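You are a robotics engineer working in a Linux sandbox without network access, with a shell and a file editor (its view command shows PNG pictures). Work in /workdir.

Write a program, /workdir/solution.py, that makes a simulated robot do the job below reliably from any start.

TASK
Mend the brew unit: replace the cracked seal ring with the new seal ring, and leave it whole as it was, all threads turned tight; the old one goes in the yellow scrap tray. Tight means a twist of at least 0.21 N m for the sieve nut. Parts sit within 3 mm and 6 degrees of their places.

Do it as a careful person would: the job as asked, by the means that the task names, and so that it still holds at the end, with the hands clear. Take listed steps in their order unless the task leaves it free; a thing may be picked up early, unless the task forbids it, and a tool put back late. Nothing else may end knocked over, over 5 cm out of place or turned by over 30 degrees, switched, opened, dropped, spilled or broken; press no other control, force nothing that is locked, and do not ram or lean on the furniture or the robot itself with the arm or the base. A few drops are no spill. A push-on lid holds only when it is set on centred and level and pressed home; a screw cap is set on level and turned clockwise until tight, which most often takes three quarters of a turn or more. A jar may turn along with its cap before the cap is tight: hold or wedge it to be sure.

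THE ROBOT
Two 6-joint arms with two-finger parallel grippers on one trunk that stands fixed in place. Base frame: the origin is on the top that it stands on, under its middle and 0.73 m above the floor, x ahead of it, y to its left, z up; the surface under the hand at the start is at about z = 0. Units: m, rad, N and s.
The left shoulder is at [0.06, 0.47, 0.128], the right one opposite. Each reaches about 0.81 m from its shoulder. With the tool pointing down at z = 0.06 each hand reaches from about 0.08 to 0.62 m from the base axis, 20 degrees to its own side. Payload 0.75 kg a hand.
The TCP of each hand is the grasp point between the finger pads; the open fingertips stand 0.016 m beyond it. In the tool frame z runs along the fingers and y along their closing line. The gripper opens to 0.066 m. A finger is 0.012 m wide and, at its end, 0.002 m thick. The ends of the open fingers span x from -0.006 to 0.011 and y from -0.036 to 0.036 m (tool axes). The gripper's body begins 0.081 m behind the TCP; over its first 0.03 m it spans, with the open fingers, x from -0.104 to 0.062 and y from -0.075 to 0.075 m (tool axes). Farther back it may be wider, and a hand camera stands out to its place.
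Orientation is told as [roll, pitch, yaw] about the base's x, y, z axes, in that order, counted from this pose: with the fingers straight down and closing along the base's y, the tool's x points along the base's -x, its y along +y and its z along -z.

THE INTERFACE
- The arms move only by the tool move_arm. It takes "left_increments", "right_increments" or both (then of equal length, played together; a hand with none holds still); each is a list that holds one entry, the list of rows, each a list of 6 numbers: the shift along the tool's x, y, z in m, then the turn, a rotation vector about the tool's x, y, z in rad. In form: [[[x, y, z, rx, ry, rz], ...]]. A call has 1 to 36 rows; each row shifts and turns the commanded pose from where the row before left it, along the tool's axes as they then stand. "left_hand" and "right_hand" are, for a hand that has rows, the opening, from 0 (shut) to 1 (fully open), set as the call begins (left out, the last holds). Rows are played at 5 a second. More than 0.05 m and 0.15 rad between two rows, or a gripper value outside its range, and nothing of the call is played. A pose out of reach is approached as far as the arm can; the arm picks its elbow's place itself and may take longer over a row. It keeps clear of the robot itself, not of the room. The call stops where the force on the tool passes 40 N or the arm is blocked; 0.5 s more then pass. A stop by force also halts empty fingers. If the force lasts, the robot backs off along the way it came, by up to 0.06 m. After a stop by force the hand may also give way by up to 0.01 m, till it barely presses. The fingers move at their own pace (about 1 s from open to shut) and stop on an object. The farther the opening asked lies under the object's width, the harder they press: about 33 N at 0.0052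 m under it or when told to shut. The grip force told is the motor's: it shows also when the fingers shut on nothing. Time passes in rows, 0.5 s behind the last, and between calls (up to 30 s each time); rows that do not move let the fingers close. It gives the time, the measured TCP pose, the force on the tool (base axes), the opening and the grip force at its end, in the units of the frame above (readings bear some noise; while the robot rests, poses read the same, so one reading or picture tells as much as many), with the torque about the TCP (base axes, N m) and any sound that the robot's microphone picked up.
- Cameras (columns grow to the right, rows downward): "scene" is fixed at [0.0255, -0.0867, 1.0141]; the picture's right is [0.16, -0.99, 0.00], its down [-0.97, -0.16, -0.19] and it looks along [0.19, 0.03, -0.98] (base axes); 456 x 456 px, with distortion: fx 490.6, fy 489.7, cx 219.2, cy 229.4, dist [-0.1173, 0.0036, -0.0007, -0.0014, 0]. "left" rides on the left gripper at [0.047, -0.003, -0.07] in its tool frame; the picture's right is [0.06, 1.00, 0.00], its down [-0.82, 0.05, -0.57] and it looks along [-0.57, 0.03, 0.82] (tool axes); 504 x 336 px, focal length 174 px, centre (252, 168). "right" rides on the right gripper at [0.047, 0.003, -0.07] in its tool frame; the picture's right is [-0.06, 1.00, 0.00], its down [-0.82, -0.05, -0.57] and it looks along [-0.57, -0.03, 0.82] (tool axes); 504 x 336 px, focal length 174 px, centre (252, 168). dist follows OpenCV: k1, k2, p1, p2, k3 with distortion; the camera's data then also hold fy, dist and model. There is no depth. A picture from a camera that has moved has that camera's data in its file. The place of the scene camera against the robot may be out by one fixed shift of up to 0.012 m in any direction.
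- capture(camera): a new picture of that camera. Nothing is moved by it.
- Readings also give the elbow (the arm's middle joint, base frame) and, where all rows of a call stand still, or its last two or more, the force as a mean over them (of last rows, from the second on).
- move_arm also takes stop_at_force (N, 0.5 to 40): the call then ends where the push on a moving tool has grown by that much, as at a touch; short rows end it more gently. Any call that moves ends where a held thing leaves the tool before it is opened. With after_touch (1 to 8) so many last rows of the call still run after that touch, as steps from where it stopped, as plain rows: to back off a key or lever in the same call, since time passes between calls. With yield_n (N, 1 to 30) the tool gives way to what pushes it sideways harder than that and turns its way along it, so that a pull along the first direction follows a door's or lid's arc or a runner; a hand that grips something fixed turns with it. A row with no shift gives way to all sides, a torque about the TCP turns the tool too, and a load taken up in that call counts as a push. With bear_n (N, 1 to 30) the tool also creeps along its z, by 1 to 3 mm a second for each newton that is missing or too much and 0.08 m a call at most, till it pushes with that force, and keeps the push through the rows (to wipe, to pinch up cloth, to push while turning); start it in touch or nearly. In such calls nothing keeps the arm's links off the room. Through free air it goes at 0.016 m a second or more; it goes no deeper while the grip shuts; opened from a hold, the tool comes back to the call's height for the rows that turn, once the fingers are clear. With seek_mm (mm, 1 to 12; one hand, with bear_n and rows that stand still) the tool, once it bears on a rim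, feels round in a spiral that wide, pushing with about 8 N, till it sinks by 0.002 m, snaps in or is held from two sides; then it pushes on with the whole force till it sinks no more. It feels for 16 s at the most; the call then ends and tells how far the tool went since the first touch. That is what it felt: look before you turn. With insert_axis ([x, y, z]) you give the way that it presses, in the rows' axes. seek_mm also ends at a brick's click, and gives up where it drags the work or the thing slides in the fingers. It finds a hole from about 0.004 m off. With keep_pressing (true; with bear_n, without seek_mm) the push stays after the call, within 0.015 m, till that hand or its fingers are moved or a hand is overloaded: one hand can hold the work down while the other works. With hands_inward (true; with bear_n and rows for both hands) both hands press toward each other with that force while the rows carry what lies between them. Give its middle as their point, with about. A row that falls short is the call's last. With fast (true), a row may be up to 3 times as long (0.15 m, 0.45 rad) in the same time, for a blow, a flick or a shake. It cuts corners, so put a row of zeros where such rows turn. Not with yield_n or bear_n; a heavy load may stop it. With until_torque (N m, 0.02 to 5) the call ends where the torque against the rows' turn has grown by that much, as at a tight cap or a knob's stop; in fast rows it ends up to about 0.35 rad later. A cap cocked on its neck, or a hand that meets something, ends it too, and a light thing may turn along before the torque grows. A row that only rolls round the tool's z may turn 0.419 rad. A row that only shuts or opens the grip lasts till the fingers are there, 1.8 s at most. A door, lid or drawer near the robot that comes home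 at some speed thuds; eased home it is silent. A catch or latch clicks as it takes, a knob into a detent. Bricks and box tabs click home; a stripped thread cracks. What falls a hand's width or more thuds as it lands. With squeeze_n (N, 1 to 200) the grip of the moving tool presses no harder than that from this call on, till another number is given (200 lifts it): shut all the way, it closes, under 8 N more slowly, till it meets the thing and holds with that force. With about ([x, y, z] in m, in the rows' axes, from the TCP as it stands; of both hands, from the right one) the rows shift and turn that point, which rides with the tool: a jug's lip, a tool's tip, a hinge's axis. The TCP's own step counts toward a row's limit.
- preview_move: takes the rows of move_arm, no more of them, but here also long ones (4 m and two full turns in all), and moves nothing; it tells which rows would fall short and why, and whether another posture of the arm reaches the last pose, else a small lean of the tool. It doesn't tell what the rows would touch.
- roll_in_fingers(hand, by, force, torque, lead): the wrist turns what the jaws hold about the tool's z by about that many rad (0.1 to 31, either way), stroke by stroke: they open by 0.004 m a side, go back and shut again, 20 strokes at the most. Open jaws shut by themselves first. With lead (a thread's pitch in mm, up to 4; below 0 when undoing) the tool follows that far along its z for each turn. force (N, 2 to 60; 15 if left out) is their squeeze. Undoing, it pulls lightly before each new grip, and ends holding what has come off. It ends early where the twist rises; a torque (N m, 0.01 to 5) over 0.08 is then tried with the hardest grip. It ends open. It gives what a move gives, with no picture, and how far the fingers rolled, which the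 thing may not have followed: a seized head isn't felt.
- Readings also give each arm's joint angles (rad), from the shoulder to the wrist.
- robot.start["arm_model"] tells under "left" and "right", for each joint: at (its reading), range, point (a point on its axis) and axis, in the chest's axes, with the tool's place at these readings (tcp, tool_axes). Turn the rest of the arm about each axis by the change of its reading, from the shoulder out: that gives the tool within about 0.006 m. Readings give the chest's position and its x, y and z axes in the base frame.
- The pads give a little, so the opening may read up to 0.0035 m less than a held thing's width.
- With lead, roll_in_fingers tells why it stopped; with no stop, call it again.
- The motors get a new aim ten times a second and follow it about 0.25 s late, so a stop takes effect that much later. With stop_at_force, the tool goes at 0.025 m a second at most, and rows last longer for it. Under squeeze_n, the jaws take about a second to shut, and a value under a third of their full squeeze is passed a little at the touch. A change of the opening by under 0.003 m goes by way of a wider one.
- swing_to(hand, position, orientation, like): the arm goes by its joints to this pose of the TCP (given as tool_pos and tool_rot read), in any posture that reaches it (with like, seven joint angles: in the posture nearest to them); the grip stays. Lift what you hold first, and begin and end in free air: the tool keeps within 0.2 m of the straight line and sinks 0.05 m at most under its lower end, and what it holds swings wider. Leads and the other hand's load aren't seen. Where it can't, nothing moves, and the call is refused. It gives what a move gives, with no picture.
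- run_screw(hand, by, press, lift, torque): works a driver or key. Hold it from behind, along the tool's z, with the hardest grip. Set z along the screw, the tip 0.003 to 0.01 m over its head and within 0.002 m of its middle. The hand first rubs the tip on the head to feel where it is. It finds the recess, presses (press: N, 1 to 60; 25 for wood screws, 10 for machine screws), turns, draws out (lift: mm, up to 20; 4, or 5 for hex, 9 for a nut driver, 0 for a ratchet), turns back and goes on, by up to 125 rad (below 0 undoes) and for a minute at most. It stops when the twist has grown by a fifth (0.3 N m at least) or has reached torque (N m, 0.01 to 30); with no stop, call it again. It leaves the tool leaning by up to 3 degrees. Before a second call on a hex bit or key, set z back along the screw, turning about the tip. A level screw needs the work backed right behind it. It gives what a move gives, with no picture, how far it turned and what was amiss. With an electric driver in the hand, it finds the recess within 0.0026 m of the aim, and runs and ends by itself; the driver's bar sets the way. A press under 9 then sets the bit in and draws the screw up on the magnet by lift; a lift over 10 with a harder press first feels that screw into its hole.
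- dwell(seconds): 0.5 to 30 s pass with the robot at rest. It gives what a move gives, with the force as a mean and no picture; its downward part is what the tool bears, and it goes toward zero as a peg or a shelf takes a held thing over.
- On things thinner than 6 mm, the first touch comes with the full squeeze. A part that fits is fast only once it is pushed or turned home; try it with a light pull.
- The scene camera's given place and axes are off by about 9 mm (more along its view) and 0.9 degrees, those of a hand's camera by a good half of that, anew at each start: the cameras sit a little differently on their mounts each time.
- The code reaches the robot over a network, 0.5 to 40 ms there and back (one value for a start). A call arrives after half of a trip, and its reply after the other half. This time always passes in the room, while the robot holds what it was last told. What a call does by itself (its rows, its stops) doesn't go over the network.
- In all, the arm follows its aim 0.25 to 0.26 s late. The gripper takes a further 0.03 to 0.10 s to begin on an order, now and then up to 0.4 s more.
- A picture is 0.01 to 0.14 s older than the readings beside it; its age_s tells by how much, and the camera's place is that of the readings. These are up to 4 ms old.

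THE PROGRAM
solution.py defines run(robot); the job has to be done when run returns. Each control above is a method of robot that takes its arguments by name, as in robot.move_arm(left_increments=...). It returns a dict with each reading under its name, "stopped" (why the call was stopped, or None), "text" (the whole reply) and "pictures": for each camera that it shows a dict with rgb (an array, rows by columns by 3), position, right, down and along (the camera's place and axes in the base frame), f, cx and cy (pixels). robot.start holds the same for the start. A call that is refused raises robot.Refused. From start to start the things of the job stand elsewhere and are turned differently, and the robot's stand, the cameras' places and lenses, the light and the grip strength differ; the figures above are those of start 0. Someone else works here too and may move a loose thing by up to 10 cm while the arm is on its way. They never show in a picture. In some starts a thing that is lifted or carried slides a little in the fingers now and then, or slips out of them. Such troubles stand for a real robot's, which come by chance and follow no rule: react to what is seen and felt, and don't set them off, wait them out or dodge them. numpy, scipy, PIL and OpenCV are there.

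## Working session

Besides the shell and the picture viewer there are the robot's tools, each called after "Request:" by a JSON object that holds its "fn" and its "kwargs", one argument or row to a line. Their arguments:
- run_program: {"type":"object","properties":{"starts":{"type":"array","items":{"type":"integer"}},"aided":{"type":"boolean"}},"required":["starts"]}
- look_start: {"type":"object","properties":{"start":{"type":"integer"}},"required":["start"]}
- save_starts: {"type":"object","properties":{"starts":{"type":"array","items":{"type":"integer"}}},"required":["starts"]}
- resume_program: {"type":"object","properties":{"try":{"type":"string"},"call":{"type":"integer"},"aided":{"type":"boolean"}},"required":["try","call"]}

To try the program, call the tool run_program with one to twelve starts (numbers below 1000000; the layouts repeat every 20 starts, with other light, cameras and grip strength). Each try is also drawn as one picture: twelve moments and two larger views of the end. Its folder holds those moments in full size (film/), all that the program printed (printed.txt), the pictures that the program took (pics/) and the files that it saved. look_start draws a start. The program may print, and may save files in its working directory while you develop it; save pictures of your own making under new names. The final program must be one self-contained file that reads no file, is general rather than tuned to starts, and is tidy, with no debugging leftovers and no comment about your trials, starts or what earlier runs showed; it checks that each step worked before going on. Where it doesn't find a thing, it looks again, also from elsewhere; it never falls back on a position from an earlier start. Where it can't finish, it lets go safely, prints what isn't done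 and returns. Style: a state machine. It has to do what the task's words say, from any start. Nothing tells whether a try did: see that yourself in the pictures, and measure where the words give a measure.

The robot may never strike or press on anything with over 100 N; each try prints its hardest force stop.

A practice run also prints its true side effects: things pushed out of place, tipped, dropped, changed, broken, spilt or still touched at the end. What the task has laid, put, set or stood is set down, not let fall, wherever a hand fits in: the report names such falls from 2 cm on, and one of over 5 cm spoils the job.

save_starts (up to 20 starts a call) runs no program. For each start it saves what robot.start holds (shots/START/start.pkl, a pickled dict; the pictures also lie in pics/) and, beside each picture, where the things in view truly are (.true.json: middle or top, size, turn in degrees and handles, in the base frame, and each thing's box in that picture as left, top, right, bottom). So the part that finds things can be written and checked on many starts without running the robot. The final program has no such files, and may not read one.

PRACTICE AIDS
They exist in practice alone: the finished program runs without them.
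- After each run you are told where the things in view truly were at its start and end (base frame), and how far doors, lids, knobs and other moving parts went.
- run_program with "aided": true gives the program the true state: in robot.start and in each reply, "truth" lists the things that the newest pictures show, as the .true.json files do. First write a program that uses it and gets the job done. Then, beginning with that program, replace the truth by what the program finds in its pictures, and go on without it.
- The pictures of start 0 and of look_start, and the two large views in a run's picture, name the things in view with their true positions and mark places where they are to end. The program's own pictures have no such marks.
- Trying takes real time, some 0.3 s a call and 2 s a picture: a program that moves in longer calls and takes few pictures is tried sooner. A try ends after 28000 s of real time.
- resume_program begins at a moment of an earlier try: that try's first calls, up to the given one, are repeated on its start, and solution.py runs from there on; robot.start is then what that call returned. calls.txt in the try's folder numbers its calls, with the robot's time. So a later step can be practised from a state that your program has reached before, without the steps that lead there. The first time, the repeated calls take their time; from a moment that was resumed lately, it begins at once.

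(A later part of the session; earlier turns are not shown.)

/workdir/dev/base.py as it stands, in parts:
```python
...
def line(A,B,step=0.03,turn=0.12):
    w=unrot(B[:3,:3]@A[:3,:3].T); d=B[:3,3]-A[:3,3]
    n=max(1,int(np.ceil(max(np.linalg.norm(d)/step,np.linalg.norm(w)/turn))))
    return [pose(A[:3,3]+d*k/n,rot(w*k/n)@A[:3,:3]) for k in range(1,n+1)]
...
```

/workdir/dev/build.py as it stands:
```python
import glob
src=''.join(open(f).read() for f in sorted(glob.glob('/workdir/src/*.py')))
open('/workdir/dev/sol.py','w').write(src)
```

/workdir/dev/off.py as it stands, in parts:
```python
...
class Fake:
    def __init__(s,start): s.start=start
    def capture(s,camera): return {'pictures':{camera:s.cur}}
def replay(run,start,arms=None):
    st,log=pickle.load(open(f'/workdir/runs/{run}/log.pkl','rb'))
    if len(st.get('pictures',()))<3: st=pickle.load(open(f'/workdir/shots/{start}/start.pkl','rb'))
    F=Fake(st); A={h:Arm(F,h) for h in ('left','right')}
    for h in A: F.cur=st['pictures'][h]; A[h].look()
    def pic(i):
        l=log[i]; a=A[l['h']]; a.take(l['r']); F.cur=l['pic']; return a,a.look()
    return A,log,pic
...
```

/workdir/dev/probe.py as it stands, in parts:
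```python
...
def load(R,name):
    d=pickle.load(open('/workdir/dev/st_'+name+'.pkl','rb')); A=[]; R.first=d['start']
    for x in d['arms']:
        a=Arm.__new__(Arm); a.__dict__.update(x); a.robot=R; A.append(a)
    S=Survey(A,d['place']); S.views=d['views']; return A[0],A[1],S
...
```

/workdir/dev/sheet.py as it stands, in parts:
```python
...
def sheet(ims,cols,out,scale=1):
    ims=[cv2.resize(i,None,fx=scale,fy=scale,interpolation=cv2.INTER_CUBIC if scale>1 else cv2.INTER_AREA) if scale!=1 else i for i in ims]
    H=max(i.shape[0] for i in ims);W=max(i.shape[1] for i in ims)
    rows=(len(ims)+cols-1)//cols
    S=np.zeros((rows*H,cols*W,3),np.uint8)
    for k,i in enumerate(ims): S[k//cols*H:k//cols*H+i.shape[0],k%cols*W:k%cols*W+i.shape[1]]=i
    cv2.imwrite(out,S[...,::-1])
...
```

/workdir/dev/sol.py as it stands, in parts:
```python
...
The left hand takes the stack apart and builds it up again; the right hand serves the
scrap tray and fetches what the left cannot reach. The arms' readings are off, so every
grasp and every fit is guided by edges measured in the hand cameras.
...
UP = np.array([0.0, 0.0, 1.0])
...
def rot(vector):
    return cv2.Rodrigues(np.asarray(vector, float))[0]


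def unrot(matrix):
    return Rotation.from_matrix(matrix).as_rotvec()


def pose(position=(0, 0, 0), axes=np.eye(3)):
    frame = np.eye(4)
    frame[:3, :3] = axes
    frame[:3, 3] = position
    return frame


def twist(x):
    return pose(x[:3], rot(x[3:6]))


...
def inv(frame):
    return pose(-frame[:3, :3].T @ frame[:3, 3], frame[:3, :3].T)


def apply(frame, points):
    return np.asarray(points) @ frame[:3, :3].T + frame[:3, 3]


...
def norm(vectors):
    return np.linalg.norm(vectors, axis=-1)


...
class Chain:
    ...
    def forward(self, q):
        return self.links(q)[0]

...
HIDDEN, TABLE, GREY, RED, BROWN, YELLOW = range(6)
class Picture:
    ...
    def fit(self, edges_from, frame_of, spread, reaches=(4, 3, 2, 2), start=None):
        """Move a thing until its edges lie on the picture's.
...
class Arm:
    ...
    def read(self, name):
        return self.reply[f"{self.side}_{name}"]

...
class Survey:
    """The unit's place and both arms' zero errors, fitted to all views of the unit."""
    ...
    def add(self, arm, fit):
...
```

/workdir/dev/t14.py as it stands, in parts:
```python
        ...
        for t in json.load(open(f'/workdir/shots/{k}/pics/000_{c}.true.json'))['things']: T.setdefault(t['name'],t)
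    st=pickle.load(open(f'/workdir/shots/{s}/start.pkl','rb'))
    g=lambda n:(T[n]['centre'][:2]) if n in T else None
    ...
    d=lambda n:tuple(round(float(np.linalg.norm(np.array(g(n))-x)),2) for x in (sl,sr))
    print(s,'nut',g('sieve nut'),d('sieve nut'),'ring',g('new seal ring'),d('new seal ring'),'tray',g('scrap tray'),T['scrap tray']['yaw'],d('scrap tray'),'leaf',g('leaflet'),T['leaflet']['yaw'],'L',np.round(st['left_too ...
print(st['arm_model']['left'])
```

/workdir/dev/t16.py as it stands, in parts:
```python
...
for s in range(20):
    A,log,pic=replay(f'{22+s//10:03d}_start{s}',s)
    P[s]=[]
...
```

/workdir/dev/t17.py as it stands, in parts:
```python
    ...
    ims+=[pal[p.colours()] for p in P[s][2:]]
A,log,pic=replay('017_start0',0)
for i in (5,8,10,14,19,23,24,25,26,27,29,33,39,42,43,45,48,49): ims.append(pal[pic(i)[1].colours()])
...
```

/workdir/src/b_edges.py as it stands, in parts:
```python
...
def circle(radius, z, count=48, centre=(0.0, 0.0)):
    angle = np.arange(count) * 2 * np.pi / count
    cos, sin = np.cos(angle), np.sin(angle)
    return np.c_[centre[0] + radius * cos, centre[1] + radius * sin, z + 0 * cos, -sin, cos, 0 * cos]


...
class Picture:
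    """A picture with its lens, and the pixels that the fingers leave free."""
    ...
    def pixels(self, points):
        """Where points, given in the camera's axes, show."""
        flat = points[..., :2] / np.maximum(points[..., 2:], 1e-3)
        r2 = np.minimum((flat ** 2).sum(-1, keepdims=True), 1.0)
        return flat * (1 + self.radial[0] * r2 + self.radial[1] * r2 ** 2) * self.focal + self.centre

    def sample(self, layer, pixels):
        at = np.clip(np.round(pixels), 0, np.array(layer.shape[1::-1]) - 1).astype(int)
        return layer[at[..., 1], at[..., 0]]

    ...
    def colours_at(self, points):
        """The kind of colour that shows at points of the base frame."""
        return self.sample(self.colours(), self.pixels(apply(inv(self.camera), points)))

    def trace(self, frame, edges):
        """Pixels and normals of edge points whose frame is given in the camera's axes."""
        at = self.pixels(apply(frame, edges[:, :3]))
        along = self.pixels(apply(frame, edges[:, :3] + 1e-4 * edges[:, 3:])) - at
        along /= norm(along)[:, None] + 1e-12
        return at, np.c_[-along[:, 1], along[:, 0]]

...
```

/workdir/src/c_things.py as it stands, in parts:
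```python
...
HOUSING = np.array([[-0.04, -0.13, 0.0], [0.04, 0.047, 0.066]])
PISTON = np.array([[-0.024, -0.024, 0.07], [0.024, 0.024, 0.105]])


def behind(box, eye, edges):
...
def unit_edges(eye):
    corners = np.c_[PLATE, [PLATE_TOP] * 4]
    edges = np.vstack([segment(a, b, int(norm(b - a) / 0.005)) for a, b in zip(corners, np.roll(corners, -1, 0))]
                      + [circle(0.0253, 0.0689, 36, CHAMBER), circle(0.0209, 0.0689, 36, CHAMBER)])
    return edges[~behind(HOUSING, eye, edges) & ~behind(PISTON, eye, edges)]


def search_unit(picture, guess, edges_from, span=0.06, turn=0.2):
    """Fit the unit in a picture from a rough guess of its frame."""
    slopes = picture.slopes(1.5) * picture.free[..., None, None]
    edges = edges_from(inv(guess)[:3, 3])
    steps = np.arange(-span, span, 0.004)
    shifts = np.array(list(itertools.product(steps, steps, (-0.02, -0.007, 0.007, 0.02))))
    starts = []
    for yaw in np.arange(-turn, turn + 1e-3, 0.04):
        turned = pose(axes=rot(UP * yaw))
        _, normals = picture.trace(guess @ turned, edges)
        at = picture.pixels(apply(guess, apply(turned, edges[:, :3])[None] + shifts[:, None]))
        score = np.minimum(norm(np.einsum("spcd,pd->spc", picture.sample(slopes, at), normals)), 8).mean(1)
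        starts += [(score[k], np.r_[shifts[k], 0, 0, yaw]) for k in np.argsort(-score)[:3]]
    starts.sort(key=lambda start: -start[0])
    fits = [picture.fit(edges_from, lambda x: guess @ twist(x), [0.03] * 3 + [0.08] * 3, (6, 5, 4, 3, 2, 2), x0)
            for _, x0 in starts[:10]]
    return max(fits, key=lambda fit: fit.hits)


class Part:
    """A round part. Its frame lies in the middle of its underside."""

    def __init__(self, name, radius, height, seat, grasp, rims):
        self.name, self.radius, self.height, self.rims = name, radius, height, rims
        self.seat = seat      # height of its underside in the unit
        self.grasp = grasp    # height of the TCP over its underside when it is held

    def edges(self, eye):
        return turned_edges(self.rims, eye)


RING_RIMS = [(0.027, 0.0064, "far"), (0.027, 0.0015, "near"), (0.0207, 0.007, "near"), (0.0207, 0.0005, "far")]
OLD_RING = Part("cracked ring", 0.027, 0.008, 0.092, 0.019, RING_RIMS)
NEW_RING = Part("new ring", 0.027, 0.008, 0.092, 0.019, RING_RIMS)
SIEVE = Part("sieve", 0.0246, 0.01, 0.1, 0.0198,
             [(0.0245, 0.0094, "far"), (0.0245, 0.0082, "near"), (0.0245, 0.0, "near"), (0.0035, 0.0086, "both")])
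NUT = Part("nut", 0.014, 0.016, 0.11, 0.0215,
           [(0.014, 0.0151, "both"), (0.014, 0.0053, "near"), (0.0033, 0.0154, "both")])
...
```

View /workdir/v/s.png

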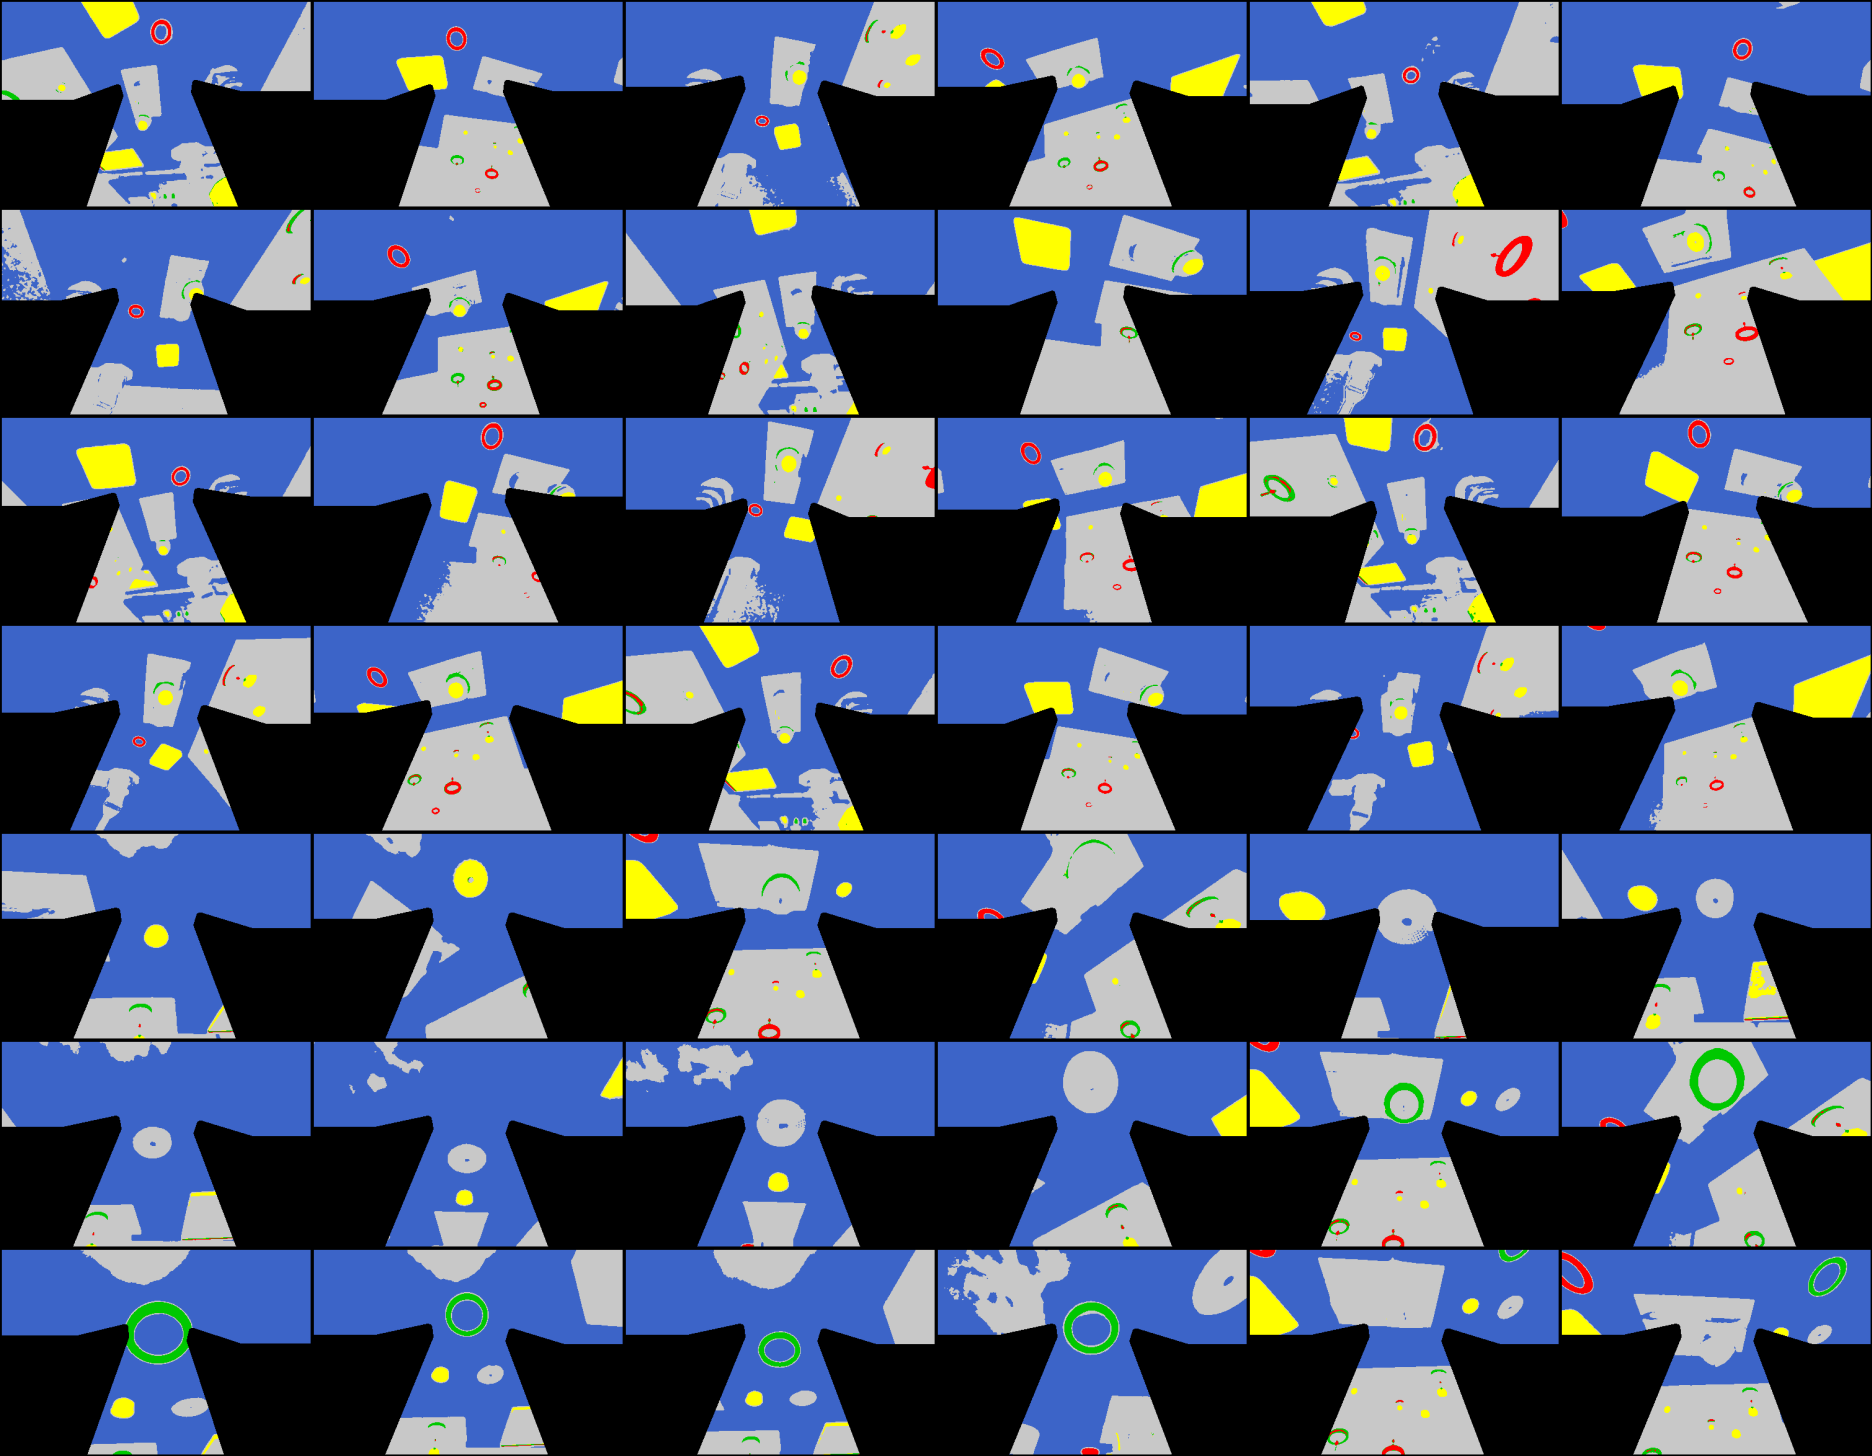

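```bash
cd /workdir && python3 - <<'E'
s=open('src/c_things.py').read()
a=s.index('def search_unit'); b=s.index('class Part')
s=s[:a]+'''def whole_unit_edges(eye):
    return np.vstack([unit_edges(eye), circle(0.0141, 0.1248, 36), circle(0.0246, 0.1091, 36)])


def search_unit(picture, guess, turn):
    """Fit the whole unit in a picture from a guess of its frame whose yaw may be off by the given turn."""
    slopes = picture.slopes(1.5) * picture.free[..., None, None]
    steps = np.arange(-0.02, 0.021, 0.004)
    shifts = np.array(list(itertools.product(steps, steps, (-0.02, -0.007, 0.007, 0.02))))
    eye = inv(guess)[:3, 3] - UP * NUT.seat
    shifts[:, :2] += shifts[:, 2:] * eye[:2] / eye[2]
    starts = []
    for yaw in np.arange(-turn, turn + 1e-3, 0.05):
        turned = pose(axes=rot(UP * yaw))
        edges = unit_edges(inv(guess @ turned)[:3, 3])[::2]
        _, normals = picture.trace(guess @ turned, edges)
        at = picture.pixels(apply(guess, apply(turned, edges[:, :3])[None] + shifts[:, None]))
        score = np.minimum(norm(np.einsum("spcd,pd->spc", picture.sample(slopes, at), normals)), 8).mean(1)
        starts += [(score[k], guess @ pose(shifts[k]) @ turned) for k in np.argsort(-score)[:4]]
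    starts.sort(key=lambda start: -start[0])
    fits = [picture.fit(whole_unit_edges, lambda x: frame @ twist(x), [0.03] * 3 + [0.08] * 3, (6, 5, 4, 3, 2, 2))
            for _, frame in starts[:12]]
    return max(fits, key=lambda fit: fit.hits)


'''+s[b:]
s=s.replace('''    def __init__(self, name, radius, height, seat, grasp, rims):
        self.name, self.radius, self.height, self.rims = name, radius, height, rims
''','''    def __init__(self, name, colour, radius, bore, height, seat, grasp, rims):
        self.name, self.colour, self.rims = name, colour, rims
        self.radius, self.bore, self.height = radius, bore, height
''')
s=s.replace('Part("cracked ring", 0.027,','Part("cracked ring", BROWN, 0.027, 0.0207,').replace('Part("new ring", 0.027,','Part("new ring", RED, 0.027, 0.0207,').replace('Part("sieve", 0.0246,','Part("sieve", GREY, 0.0246, 0.0035,').replace('Part("nut", 0.014,','Part("nut", YELLOW, 0.014, 0.0033,')
s+='''

# ---------------------------------------------------------------- the table seen from above

CELL = 0.0025
GRID = np.stack(np.meshgrid(np.arange(-0.2, 0.7, CELL), np.arange(-0.65, 0.65, CELL), [0.0], indexing="ij"), -1)[:, :, 0]


def sightings(picture, part, z=0.0):
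    """Places, the likeliest first, where a patch of the part's colour and shape shows at that height."""
    colours = picture.colours_at(GRID + UP * (z + 0.7 * part.height))
    votes = np.where(colours == part.colour, 0.5, -0.5) * (colours != HIDDEN)
    r = np.hypot(*np.mgrid[-17:18, -17:18]) * CELL
    body = (r >= part.bore) & (r <= part.radius)
    around = (r < part.bore - 0.006) | (np.abs(r - part.radius - 0.01) < 0.004)
    score = cv2.filter2D(votes, -1, body / body.sum() - around / around.sum())
    places = []
    while score.max() > 0.45 and len(places) < 5:
        places.append(GRID.reshape(-1, 3)[score.argmax()] + UP * z)
        score[norm(GRID[..., :2] - places[-1][:2]) < 0.03] = 0
    return places


def tray_sightings(picture):
    """Middle, sides and yaw of each yellow patch that may be the tray, or a large piece of it."""
    yellow = (picture.colours_at(GRID + UP * TRAY_HEIGHT) == YELLOW).astype(np.uint8)
    yellow = cv2.morphologyEx(yellow, cv2.MORPH_OPEN, np.ones((3, 3)))
    found = []
    for outline in cv2.findContours(yellow, cv2.RETR_EXTERNAL, cv2.CHAIN_APPROX_NONE)[0]:
        points = GRID[outline[:, 0, 1], outline[:, 0, 0], :2].astype(np.float32)
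        middle, sides, degrees = cv2.minAreaRect(points)
        if cv2.contourArea(points) > 0.003:
            found.append((np.array(middle), np.array(sides), np.radians(degrees), cv2.contourArea(points)))
    return found
'''
s=s.replace('''PISTON = np.array([[-0.024, -0.024, 0.07], [0.024, 0.024, 0.105]])
''','''PISTON = np.array([[-0.024, -0.024, 0.07], [0.024, 0.024, 0.105]])
TRAY_SIDES, TRAY_HEIGHT, TRAY_FLOOR = (0.1, 0.13), 0.025, 0.004
''')
open('src/c_things.py','w').write(s)
E
python3 dev/build.py; cd dev; cat > t18.py <<'E'
from off import *
import time,sys
from multiprocessing import Pool
def go(s):
    A,log,pic=replay(f'{22+s//10:03d}_start{s}',s); T={}
    for l in log:
        for t in l['truth']: T[t['name']]=t
    S=None; o=[]; P=[]; t0=time.time()
    for i in (4,5,2,3,0,1):
        a,p=pic(i); P.append((a,a.joints,p))
        for c in sightings(p,NUT,NUT.seat):
            e=norm(c[:2]-T['sieve nut']['centre'][:2])
            if S and norm(c[:2]-S.place[:2])>.1 and i!=4: continue
            f=search_unit(p,inv(p.camera)@pose([c[0],c[1],0],rot(UP*(S.place[2] if S else 0.33))),.2 if S and i!=4 else np.pi)
            o.append(f'{i}:{e*1000:.0f}/{f.hits}/{f.share:.2f}')
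            if f.share>.6 and f.hits>100:
                if S is None: U=p.camera@f.frame; S=Survey([A['left'],A['right']],[U[0,3],U[1,3],unrot(U[:3,:3])[2]])
                S.add(a,f)
    out=f'{s} {time.time()-t0:.1f}s '+' '.join(o)
    if S:
        out+=f"\n   unit {(S.place-[*T['sieve nut']['centre'][:2],0])*1000} z {np.degrees(A['left'].zeros).round(1)} {np.degrees(A['right'].zeros).round(1)}\n   ring "
        tr=''
        for a,j,p in P:
            p.camera=a.chain.forward(j+a.zeros)@a.mount
            out+=str([((c[:2]-T['new seal ring']['centre'][:2])*1000).round().astype(int).tolist() for c in sightings(p,NEW_RING)])
            tr+=str([(int(norm(m-T['scrap tray']['centre'][:2])*1000),*sorted((d*1000).astype(int).tolist())) for m,d,_,ar in tray_sightings(p)])
        out+='\n   tray '+tr
    return out
for o in Pool(2).imap(go,eval(sys.argv[1])): print(o)
E
OMP_NUM_THREADS=1 python3 t18.py "range(20)"
```

```text
0 6.4s 4:18/196/0.89 4:220/98/0.46 4:173/45/0.22 4:173/117/0.52 4:260/75/0.37 5:8/156/0.87 2:25/194/0.87 0:7/165/0.65 1:4/156/0.67
   unit [-3.04 10.09 26.2 ] z [ 0.  -0.7  0.9 -2.6  1.9  0.4] [ 1.1  0.1 -0.3  0.8 -1.8 -2.1]
   ring [[2, 6]][[2, 8]][[2, 8]][[2, 6]][[2, 8]][[5, 6]]
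   tray [(18, 105, 154)][(740, 164, 201)][(758, 212, 280), (51, 69, 117)][(11, 105, 136)][(695, 50, 242), (24, 107, 167)][(8, 106, 134)]
1 7.3s 4:19/244/0.94 4:223/102/0.48 4:176/50/0.26 4:240/95/0.41 4:158/96/0.45 5:15/195/0.90 2:3/226/0.87 3:0/203/0.90 0:5/200/0.77 0:85/96/0.42 1:10/203/0.78 1:20/202/0.78
   unit [-0.11  2.26  3.02] z [ 1.5  0.7 -0.5 -4.7  0.8  0.4] [-0.7  0.3 -0.9  1.7  1.1  1.1]
   ring [][][[-1, 1]][][[-1, 1]][[-1, -2]]
   tray [(7, 104, 145)][(693, 200, 261), (34, 47, 142)][(681, 212, 272), (1, 106, 133)][(1, 108, 133)][(15, 105, 158)][(668, 214, 275), (1, 106, 141)]
2 6.2s 4:5/188/0.90 4:164/57/0.27 4:200/82/0.43 4:239/86/0.55 4:185/96/0.45 5:11/204/0.94 2:37/194/0.87 0:10/171/0.76 0:72/111/0.50 1:5/171/0.74
   unit [ -3.7   -2.23 -10.8 ] z [ 1.8 -0.4  0.7 -0.3 -2.   3.8] [ 2.5 -1.5  2.  -3.2 -3.2  3.4]
   ring [[-8, -2]][[-6, 0]][[-6, -2]][[-6, -5]][[-6, 0]][[-3, -2]]
   tray [(44, 86, 163)][(628, 60, 176), (16, 114, 120)][(648, 180, 254), (13, 109, 132)][(15, 111, 130)][(15, 115, 152)][(14, 98, 143)]
3 5.9s 4:19/174/0.88 4:318/114/0.53 4:232/88/0.42 4:329/105/0.50 4:215/116/0.52 5:9/173/0.90 2:20/152/0.78 0:15/168/0.76 1:16/167/0.73
   unit [-15.9    5.78  12.39] z [ 1.2 -1.3  1.8 -1.1  2.7  1. ] [ 0.2 -1.6  0.9  4.   1.4 -1.2]
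   ring [[-15, 4]][[-15, 4]][[-15, 4]][[-17, 1]][[-12, 6]][[-12, 4]]
   tray [(20, 104, 163)][(774, 124, 201)][(795, 203, 281), (62, 40, 104)][(20, 99, 139)][(727, 59, 171), (26, 104, 173)][(790, 204, 285), (14, 105, 133)]
4 5.0s 4:18/187/0.88 4:263/113/0.53 4:250/84/0.47 4:184/88/0.41 5:13/186/0.85 2:43/182/0.82 0:7/167/0.74 1:8/166/0.72
   unit [-9.72  7.17 22.76] z [-0.3 -1.1  0.9 -0.9  2.4 -0.5] [ 3.4 -1.4  2.2 -3.2 -4.6 -3.4]
   ring [[-3, 4]][[-5, 4]][[-3, 2]][[-5, 2]][[-3, -1]][[0, -1]]
   tray [(16, 104, 152)][(706, 166, 198)][(11, 110, 129)][(14, 111, 133)][(16, 106, 169)][(7, 111, 136)]
5 6.5s 4:6/233/0.90 4:239/81/0.38 4:244/86/0.38 4:174/115/0.52 4:167/115/0.52 5:4/226/0.93 2:4/213/0.88 3:8/227/0.87 0:8/178/0.69 1:31/236/0.91
   unit [ 7.66 -4.01 -7.7 ] z [-0.9  1.1 -2.2  0.4  0.2 -0.3] [ 0.1  0.4 -0.5 -1.8  0.4  0.1]
   ring [[4, -3]][][[497, 702]][][[2, -10]][[4, -5]]
   tray [(7, 104, 153)][(772, 107, 269), (9, 74, 149)][(756, 78, 164), (39, 45, 99)][(6, 102, 135)][(694, 20, 266), (4, 106, 169)][(9, 101, 133)]
6 6.4s 4:31/220/0.85 4:238/99/0.54 4:133/102/0.46 4:162/84/0.42 4:104/101/0.47 5:11/199/0.91 2:15/221/0.85 3:13/188/0.96 0:13/198/0.78 1:6/222/0.86
   unit [  1.59  -5.04 -18.15] z [ 0.6 -1.2  0.8  3.4 -4.   2.1] [-1.1 -0.6  0.   0.2  2.8 -1.1]
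   ring [[5, -3]][[5, 0]][[5, -5]][[5, -8]][[2, -8]][[5, -5]]
   tray [(4, 113, 140)][(675, 87, 134), (7, 108, 138)][(703, 160, 209), (4, 104, 134)][(34, 57, 141)][(2, 123, 153)][(681, 92, 209), (11, 103, 128)]
7 5.2s 4:9/200/0.91 4:186/110/0.42 4:260/112/0.52 4:253/113/0.44 5:5/207/0.95 2:7/201/0.92 0:6/196/0.76 1:4/191/0.81
   unit [ 1.12 -1.18 -6.81] z [-0.1 -0.3  0.3  1.4 -1.1  1.5] [-1.8 -2.2  2.3  4.7 -0.3  2.4]
   ring [[2, -1]][[2, -1]][[2, 2]][[2, -3]][[2, -1]][[2, -3]]
   tray [(6, 106, 154)][(699, 64, 175)][(742, 138, 175), (6, 107, 132)][(7, 110, 134)][(12, 106, 163)][(50, 61, 127)]
8 2.4s 4:21/192/0.88 5:9/179/0.86 2:15/180/0.86 0:6/171/0.79 0:55/88/0.49 1:10/183/0.79
   unit [-7.97 -1.27 -5.8 ] z [ 0.7 -1.6  1.7  2.1 -1.5 -5.1] [ 0.7 -2.   2.8 -0.  -0.9  3. ]
   ring [[-10, 1]][[-10, 3]][[-10, -2]][[-12, -2]][[-7, -2]][[-7, -2]]
   tray [][(18, 110, 135)][(22, 108, 109)][(18, 110, 129)][(11, 107, 159)][(15, 102, 142)]
9 5.2s 4:7/240/0.92 4:140/105/0.50 4:184/96/0.37 4:217/73/0.48 5:5/202/0.93 2:20/206/0.80 0:9/201/0.78 1:13/206/0.79
   unit [ 3.28 -0.88  4.12] z [-0.7 -0.5  0.2  1.3 -1.1  0.4] [ 0.1  0.6 -1.4  1.3  0.2  2.9]
   ring [[5, -1]][[2, -1]][[2, -1]][[2, -1]][[5, -1]][[5, -3]]
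   tray [(5, 114, 135)][(645, 169, 174)][(672, 114, 185), (2, 104, 136)][(3, 103, 139)][(11, 126, 137)][(6, 110, 132)]
10 6.4s 4:14/240/0.92 4:230/77/0.32 4:174/63/0.29 4:249/93/0.45 4:159/139/0.53 5:18/226/0.92 2:28/215/0.83 3:6/199/0.92 0:6/201/0.81 1:6/200/0.77
   unit [-4.39  2.89 30.52] z [-2.1 -1.8  1.7  4.   1.   0.6] [ 1.6 -0.2 -0.4 -0.3 -2.   1.3]
   ring [[4, 0]][[2, 3]][[4, 0]][[4, -2]][[4, 0]][[4, -2]]
   tray [(12, 111, 149)][(723, 155, 182)][(737, 211, 274), (40, 64, 106)][(4, 109, 134)][(16, 113, 165)][(719, 205, 273), (3, 103, 136)]
11 4.9s 4:18/188/0.86 4:148/118/0.53 4:222/68/0.41 4:218/73/0.33 5:12/202/0.91 2:10/180/0.84 0:6/176/0.79 1:7/164/0.71
   unit [ -2.24  -6.89 -30.35] z [ 2.5  0.6 -0.5 -3.3 -1.5 -1.8] [ 1.2 -1.3  1.5 -3.1  1.1 -0.6]
   ring [[-8, -6]][[-8, -4]][[-8, -6]][[-10, -6]][[-8, -4]][[-5, -4]]
   tray [(18, 113, 148)][(681, 122, 226), (18, 90, 171)][(693, 213, 275), (18, 110, 132)][(19, 112, 124)][(14, 113, 164)][(684, 218, 225)]
12 5.9s 4:4/190/0.90 4:116/80/0.36 4:175/115/0.54 4:179/106/0.50 5:5/202/0.91 2:68/184/0.82 0:3/183/0.82 0:69/97/0.43 0:60/91/0.35 1:19/175/0.76 1:18/162/0.70
   unit [-0.01 17.43 39.52] z [-1.3 -2.9  3.1  1.3 -1.3  2.4] [-1.9  0.8 -0.1 -2.8  1.  -1.4]
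   ring [[6, 14]][[6, 14]][[9, 9]][[9, 9]][[6, 14]][[4, 6]]
   tray [(22, 104, 142)][(627, 55, 169), (72, 60, 125)][(14, 102, 135)][(14, 105, 132)][(28, 104, 149)][(9, 107, 150)]
13 6.7s 4:23/227/0.88 4:139/133/0.51 4:247/109/0.51 4:231/116/0.45 4:158/93/0.36 5:8/208/0.90 2:3/246/0.95 3:18/187/0.92 0:10/188/0.79 0:51/143/0.62 1:18/232/0.89
   unit [ 2.18 -7.53 -5.57] z [-1.4  1.5 -1.6 -0.9  2.9 -5.8] [ 1.  -0.4  0.  -3.1  0.6 -3.2]
   ring [[3, -3]][[3, -3]][[1, -8]][][[-2, -3]][]
   tray [(1, 106, 155)][(691, 199, 215)][(684, 207, 271), (29, 59, 104)][(10, 106, 134)][(666, 91, 271), (4, 107, 169)][(662, 210, 266), (9, 103, 134)]
14 6.2s 4:25/200/0.90 4:198/98/0.50 4:180/99/0.48 4:198/65/0.32 4:130/98/0.48 5:5/206/0.95 2:29/179/0.82 0:4/183/0.81 0:78/113/0.51 1:25/153/0.67
   unit [-8.68 -1.58 -3.94] z [ 0.4 -1.4  1.4  3.9 -1.4 -2.6] [ 1.  -2.2  1.7 -0.2 -1.   4.4]
   ring [[-10, -1]][[-10, -1]][[-10, -6]][[-10, -6]][[-5, -1]][[-10, -1]]
   tray [(44, 86, 167)][(618, 90, 113), (48, 58, 129)][(13, 108, 132)][(14, 112, 133)][(17, 112, 155)][(608, 62, 113), (14, 104, 142)]
15 6.3s 4:15/224/0.86 4:197/98/0.45 4:215/76/0.35 4:314/94/0.40 4:296/77/0.37 5:13/197/0.90 2:25/184/0.82 3:12/148/0.93 0:5/165/0.64 1:64/182/0.77
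   unit [ 37.13 -41.16 -89.76] z [ -1.6  11.2 -16.   -3.8   6.  -10.5] [-3.2 -4.9  5.3 -0.6 -2.   3.5]
   ring [[24, -24]][[26, -24]][[16, -27]][[19, -29]][[6, -37]][[16, -29]]
   tray [(25, 115, 143)][(777, 139, 265), (20, 57, 144)][(754, 201, 264), (25, 79, 104)][(38, 108, 135)][(44, 128, 165)][(712, 198, 257), (35, 101, 131)]
16 4.2s 4:5/184/0.84 4:196/114/0.51 4:275/55/0.26 5:8/190/0.86 2:28/184/0.82 0:4/161/0.62 1:8/160/0.62
   unit [ 15.48  33.16 102.28] z [-5.4 -3.6  3.9  2.   0.1 -0.4] [ -1.6   6.  -10.8  -0.2   2.5  -5.8]
   ring [[44, 28]][[41, 25]][[41, 23]][[44, 20]][[41, 35]][[34, 18]]
   tray [(68, 102, 156)][(763, 124, 169)][(61, 114, 137)][(62, 116, 142)][(77, 102, 159)][(56, 121, 145)]
17 5.9s 4:5/206/0.94 4:260/105/0.46 4:183/57/0.26 4:238/73/0.32 4:148/106/0.41 5:11/201/0.92 2:15/205/0.91 0:10/166/0.64 0:83/97/0.37 1:18/198/0.76
   unit [-13.93  -0.89 -10.47] z [ 1.  -0.8  0.8  2.   1.  -2.7] [ 0.1 -1.9  2.4  1.9  0.8  1.4]
   ring [[-20, -3]][[-18, 2]][[-18, -3]][[-18, -3]][[-20, 2]][[-15, 0]]
   tray [(22, 117, 139)][(687, 179, 215)][(690, 198, 265), (18, 103, 133)][(19, 106, 132)][(25, 122, 145)][(691, 213, 271), (18, 103, 140)]
18 5.4s 4:9/191/0.90 4:253/89/0.39 4:183/100/0.46 4:260/76/0.37 4:175/92/0.43 5:8/198/0.90 2:34/177/0.81 0:9/185/0.83 1:30/167/0.73
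   unit [-21.45  -5.53 -23.16] z [ 2.1 -1.6  1.8  2.5  0.2 -2. ] [-0.  -3.2  2.5  3.9  2.8  7.2]
   ring [[-29, -5]][][[-26, -8]][[-24, -8]][[-26, -3]][[-24, -3]]
   tray [(33, 103, 156)][(689, 63, 139), (22, 61, 161)][(709, 195, 205), (31, 109, 133)][(30, 112, 137)][(33, 103, 167)][(718, 110, 229), (32, 109, 133)]
19 5.6s 4:7/232/0.90 4:250/72/0.33 4:215/51/0.28 4:188/90/0.40 4:117/104/0.47 5:19/206/0.89 2:10/239/0.92 3:6/204/0.94 0:3/184/0.76 1:10/221/0.85
   unit [2.51 1.58 7.5 ] z [ 1.6  0.2 -0.2 -3.5 -0.9 -2.1] [ 0.7  0.4 -1.3 -1.8 -0.  -1.7]
   ring [][][[4, 1]][][[4, 1]][]
   tray [(11, 103, 153)][(673, 198, 211)][(666, 203, 271), (21, 90, 106)][(1, 106, 138)][(628, 64, 262), (15, 105, 167)][(663, 212, 278), (3, 108, 136)]
```

```bash
cd /workdir/dev; cat > t19.py <<'E'
from off import *
ims=[]
def box(b): 
    c=np.array(list(itertools.product(*b.T))); return [(c[i],c[j]) for i in range(8) for j in range(i) if (c[i]!=c[j]).sum()==1]
B=np.array([[-.05,-.135,.004],[.042,.05,.08]])
def dr(p,T,sc,half):
    c=p.pixels(apply(T,np.array([0,-.04,.05]))).astype(int); x0,y0=np.maximum(c-half,0)
    im=cv2.resize((p.tones[y0:y0+2*half,x0:x0+2*half]).astype(np.uint8),None,fx=sc,fy=sc,interpolation=cv2.INTER_CUBIC)
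    for a,b in box(B):
        u=((p.pixels(apply(T,np.array([a,b])))-[x0,y0]+.5)*sc).astype(int); cv2.line(im,tuple(u[0].tolist()),tuple(u[1].tolist()),(0,255,0),1)
    ims.append(im)
for s,xy in ((16,(.26,.14)),(36,(.26,.14)),(4,(.31,.14)),(5,(.16,.09))):
    p=Picture(pickle.load(open(f'/workdir/shots/{s}/start.pkl','rb'))['pictures']['scene']); g=inv(p.camera)@pose([*xy,0])
    dr(p,search_unit(p,g,.05).frame,4,60)
A,log,pic=replay('017_start0',0)
for i in (49,50,47,52):
    a,p=pic(i); g=inv(p.camera)@pose([.26,.09,0]); dr(p,search_unit(p,g,.1).frame,2,120)
sheet(ims,4,'/workdir/v/s.png')
E
python3 t19.py
```

```text
Traceback (most recent call last):
  File "/workdir/dev/t19.py", line 13, in <module>
    p=Picture(pickle.load(open(f'/workdir/shots/{s}/start.pkl','rb'))['pictures']['scene']); g=inv(p.camera)@pose([*xy,0])
  File "/workdir/dev/sol.py", line 172, in __init__
    self.radial = (data.get("dist") or [0.0, 0.0])[:2]
                   ^^^^^^^^^^^^^^^^^^^^^^^^^^^^^^
ValueError: The truth value of an array with more than one element is ambiguous. Use a.any() or a.all()
```

View /workdir/v/s.png

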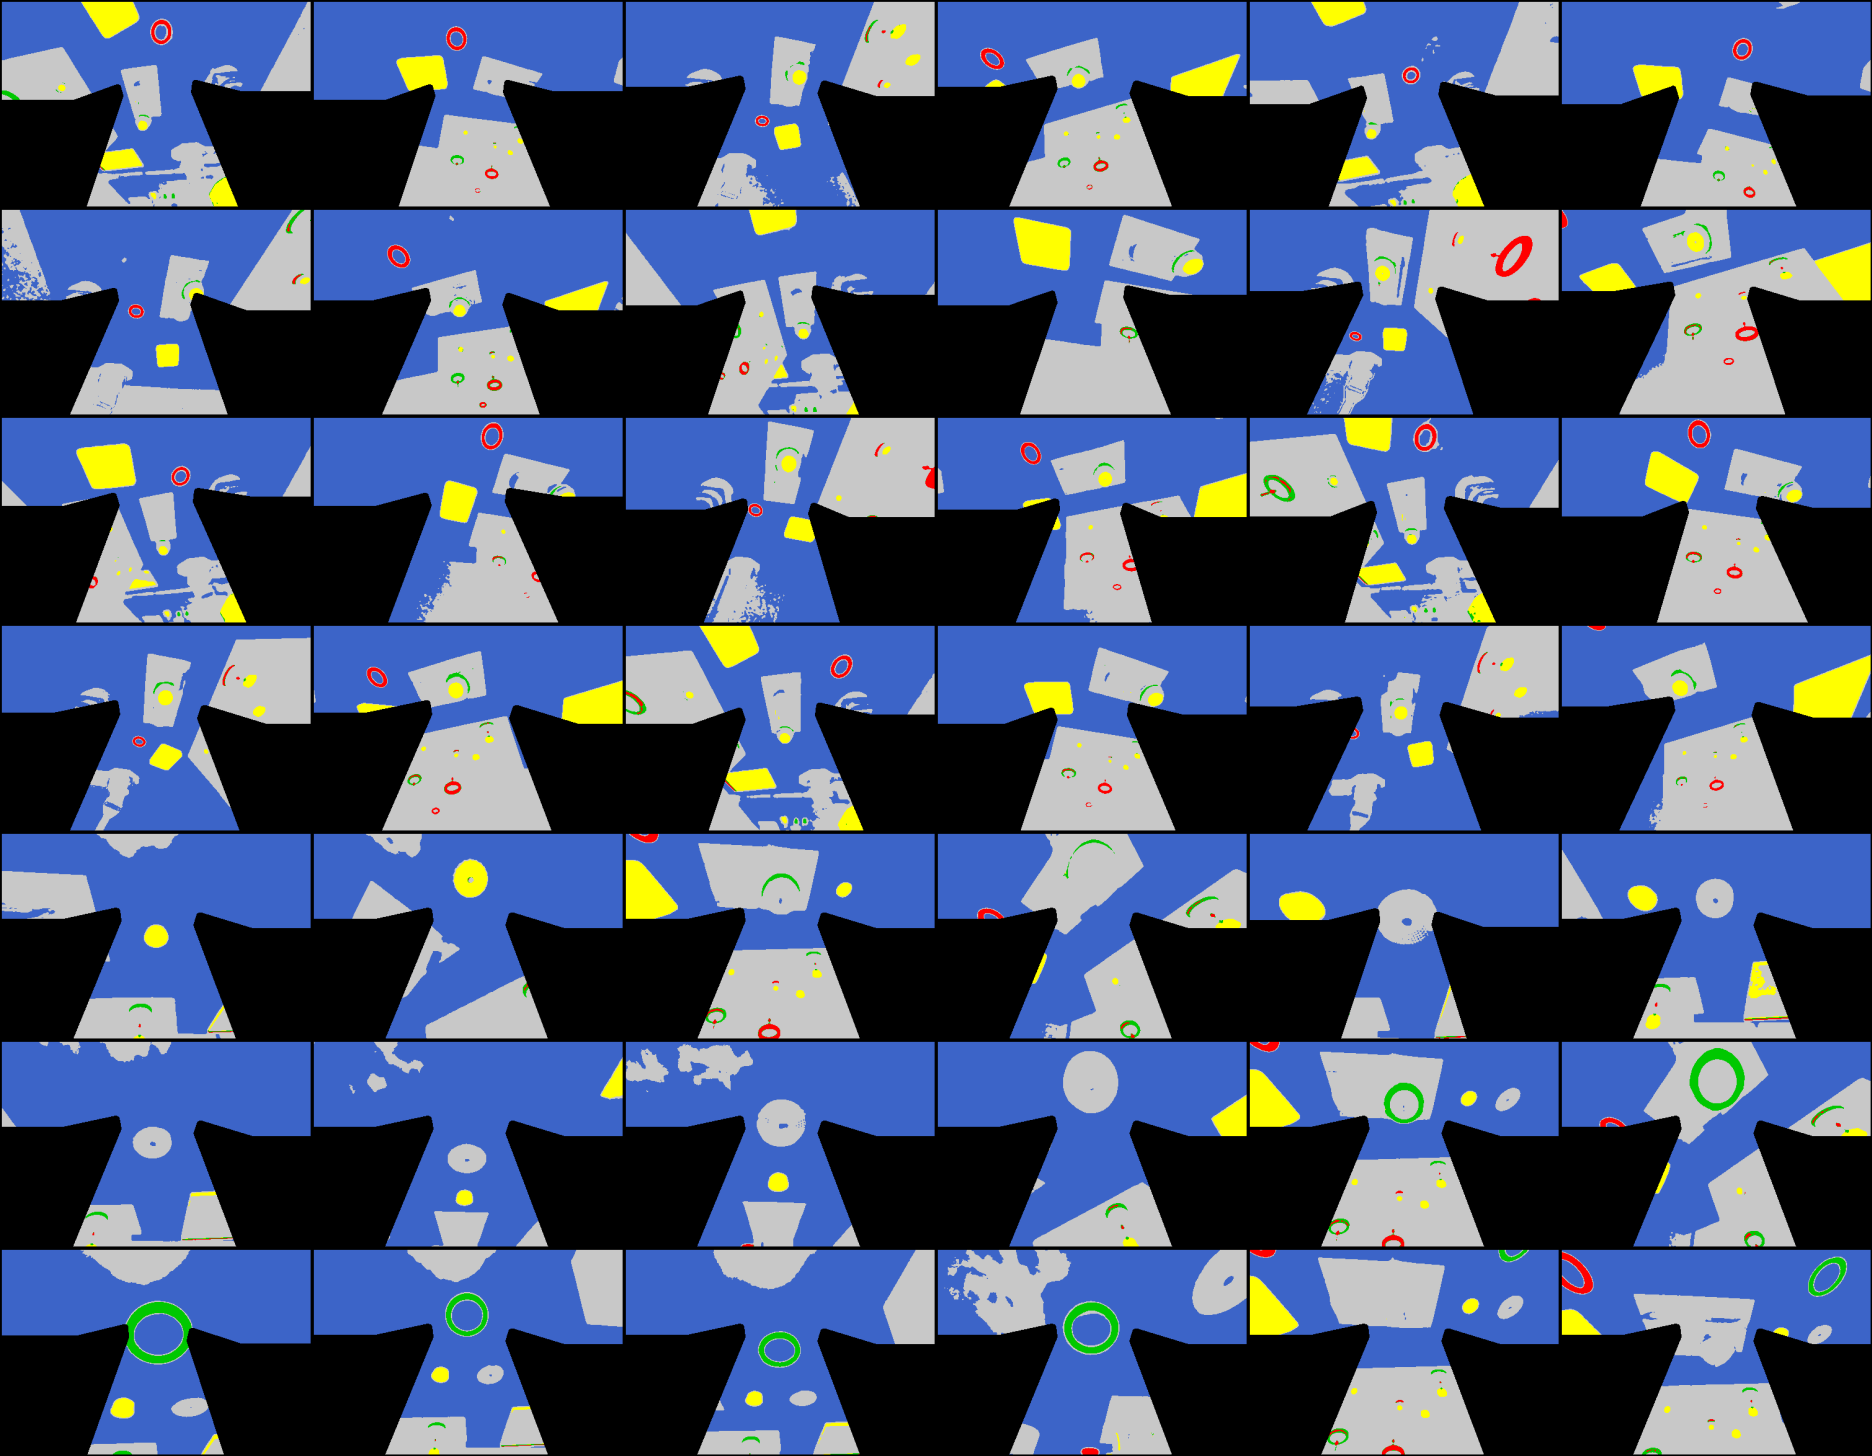

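```bash
cd /workdir; sed -i 's/self.radial = (data.get("dist") or \[0.0, 0.0\])\[:2\]/self.radial = data.get("dist", [0.0, 0.0])[:2]/' src/b_edges.py; python3 dev/build.py; cd dev; python3 t19.py; python3 - <<'E'
import pickle,collections
print(collections.Counter((c,tuple(sorted(p)),p['rgb'].shape) for s in range(80) for c,p in pickle.load(open(f'/workdir/shots/{s}/start.pkl','rb'))['pictures'].items() if c!='scene'))
print(sorted({round(p['f']) for s in range(80) for c,p in pickle.load(open(f'/workdir/shots/{s}/start.pkl','rb'))['pictures'].items() if c!='scene'}))
E
```

```text
Counter({('right', ('age_s', 'along', 'cx', 'cy', 'down', 'f', 'position', 'rgb', 'right'), (336, 504, 3)): 80, ('left', ('age_s', 'along', 'cx', 'cy', 'down', 'f', 'position', 'rgb', 'right'), (336, 504, 3)): 80})
[174]
```

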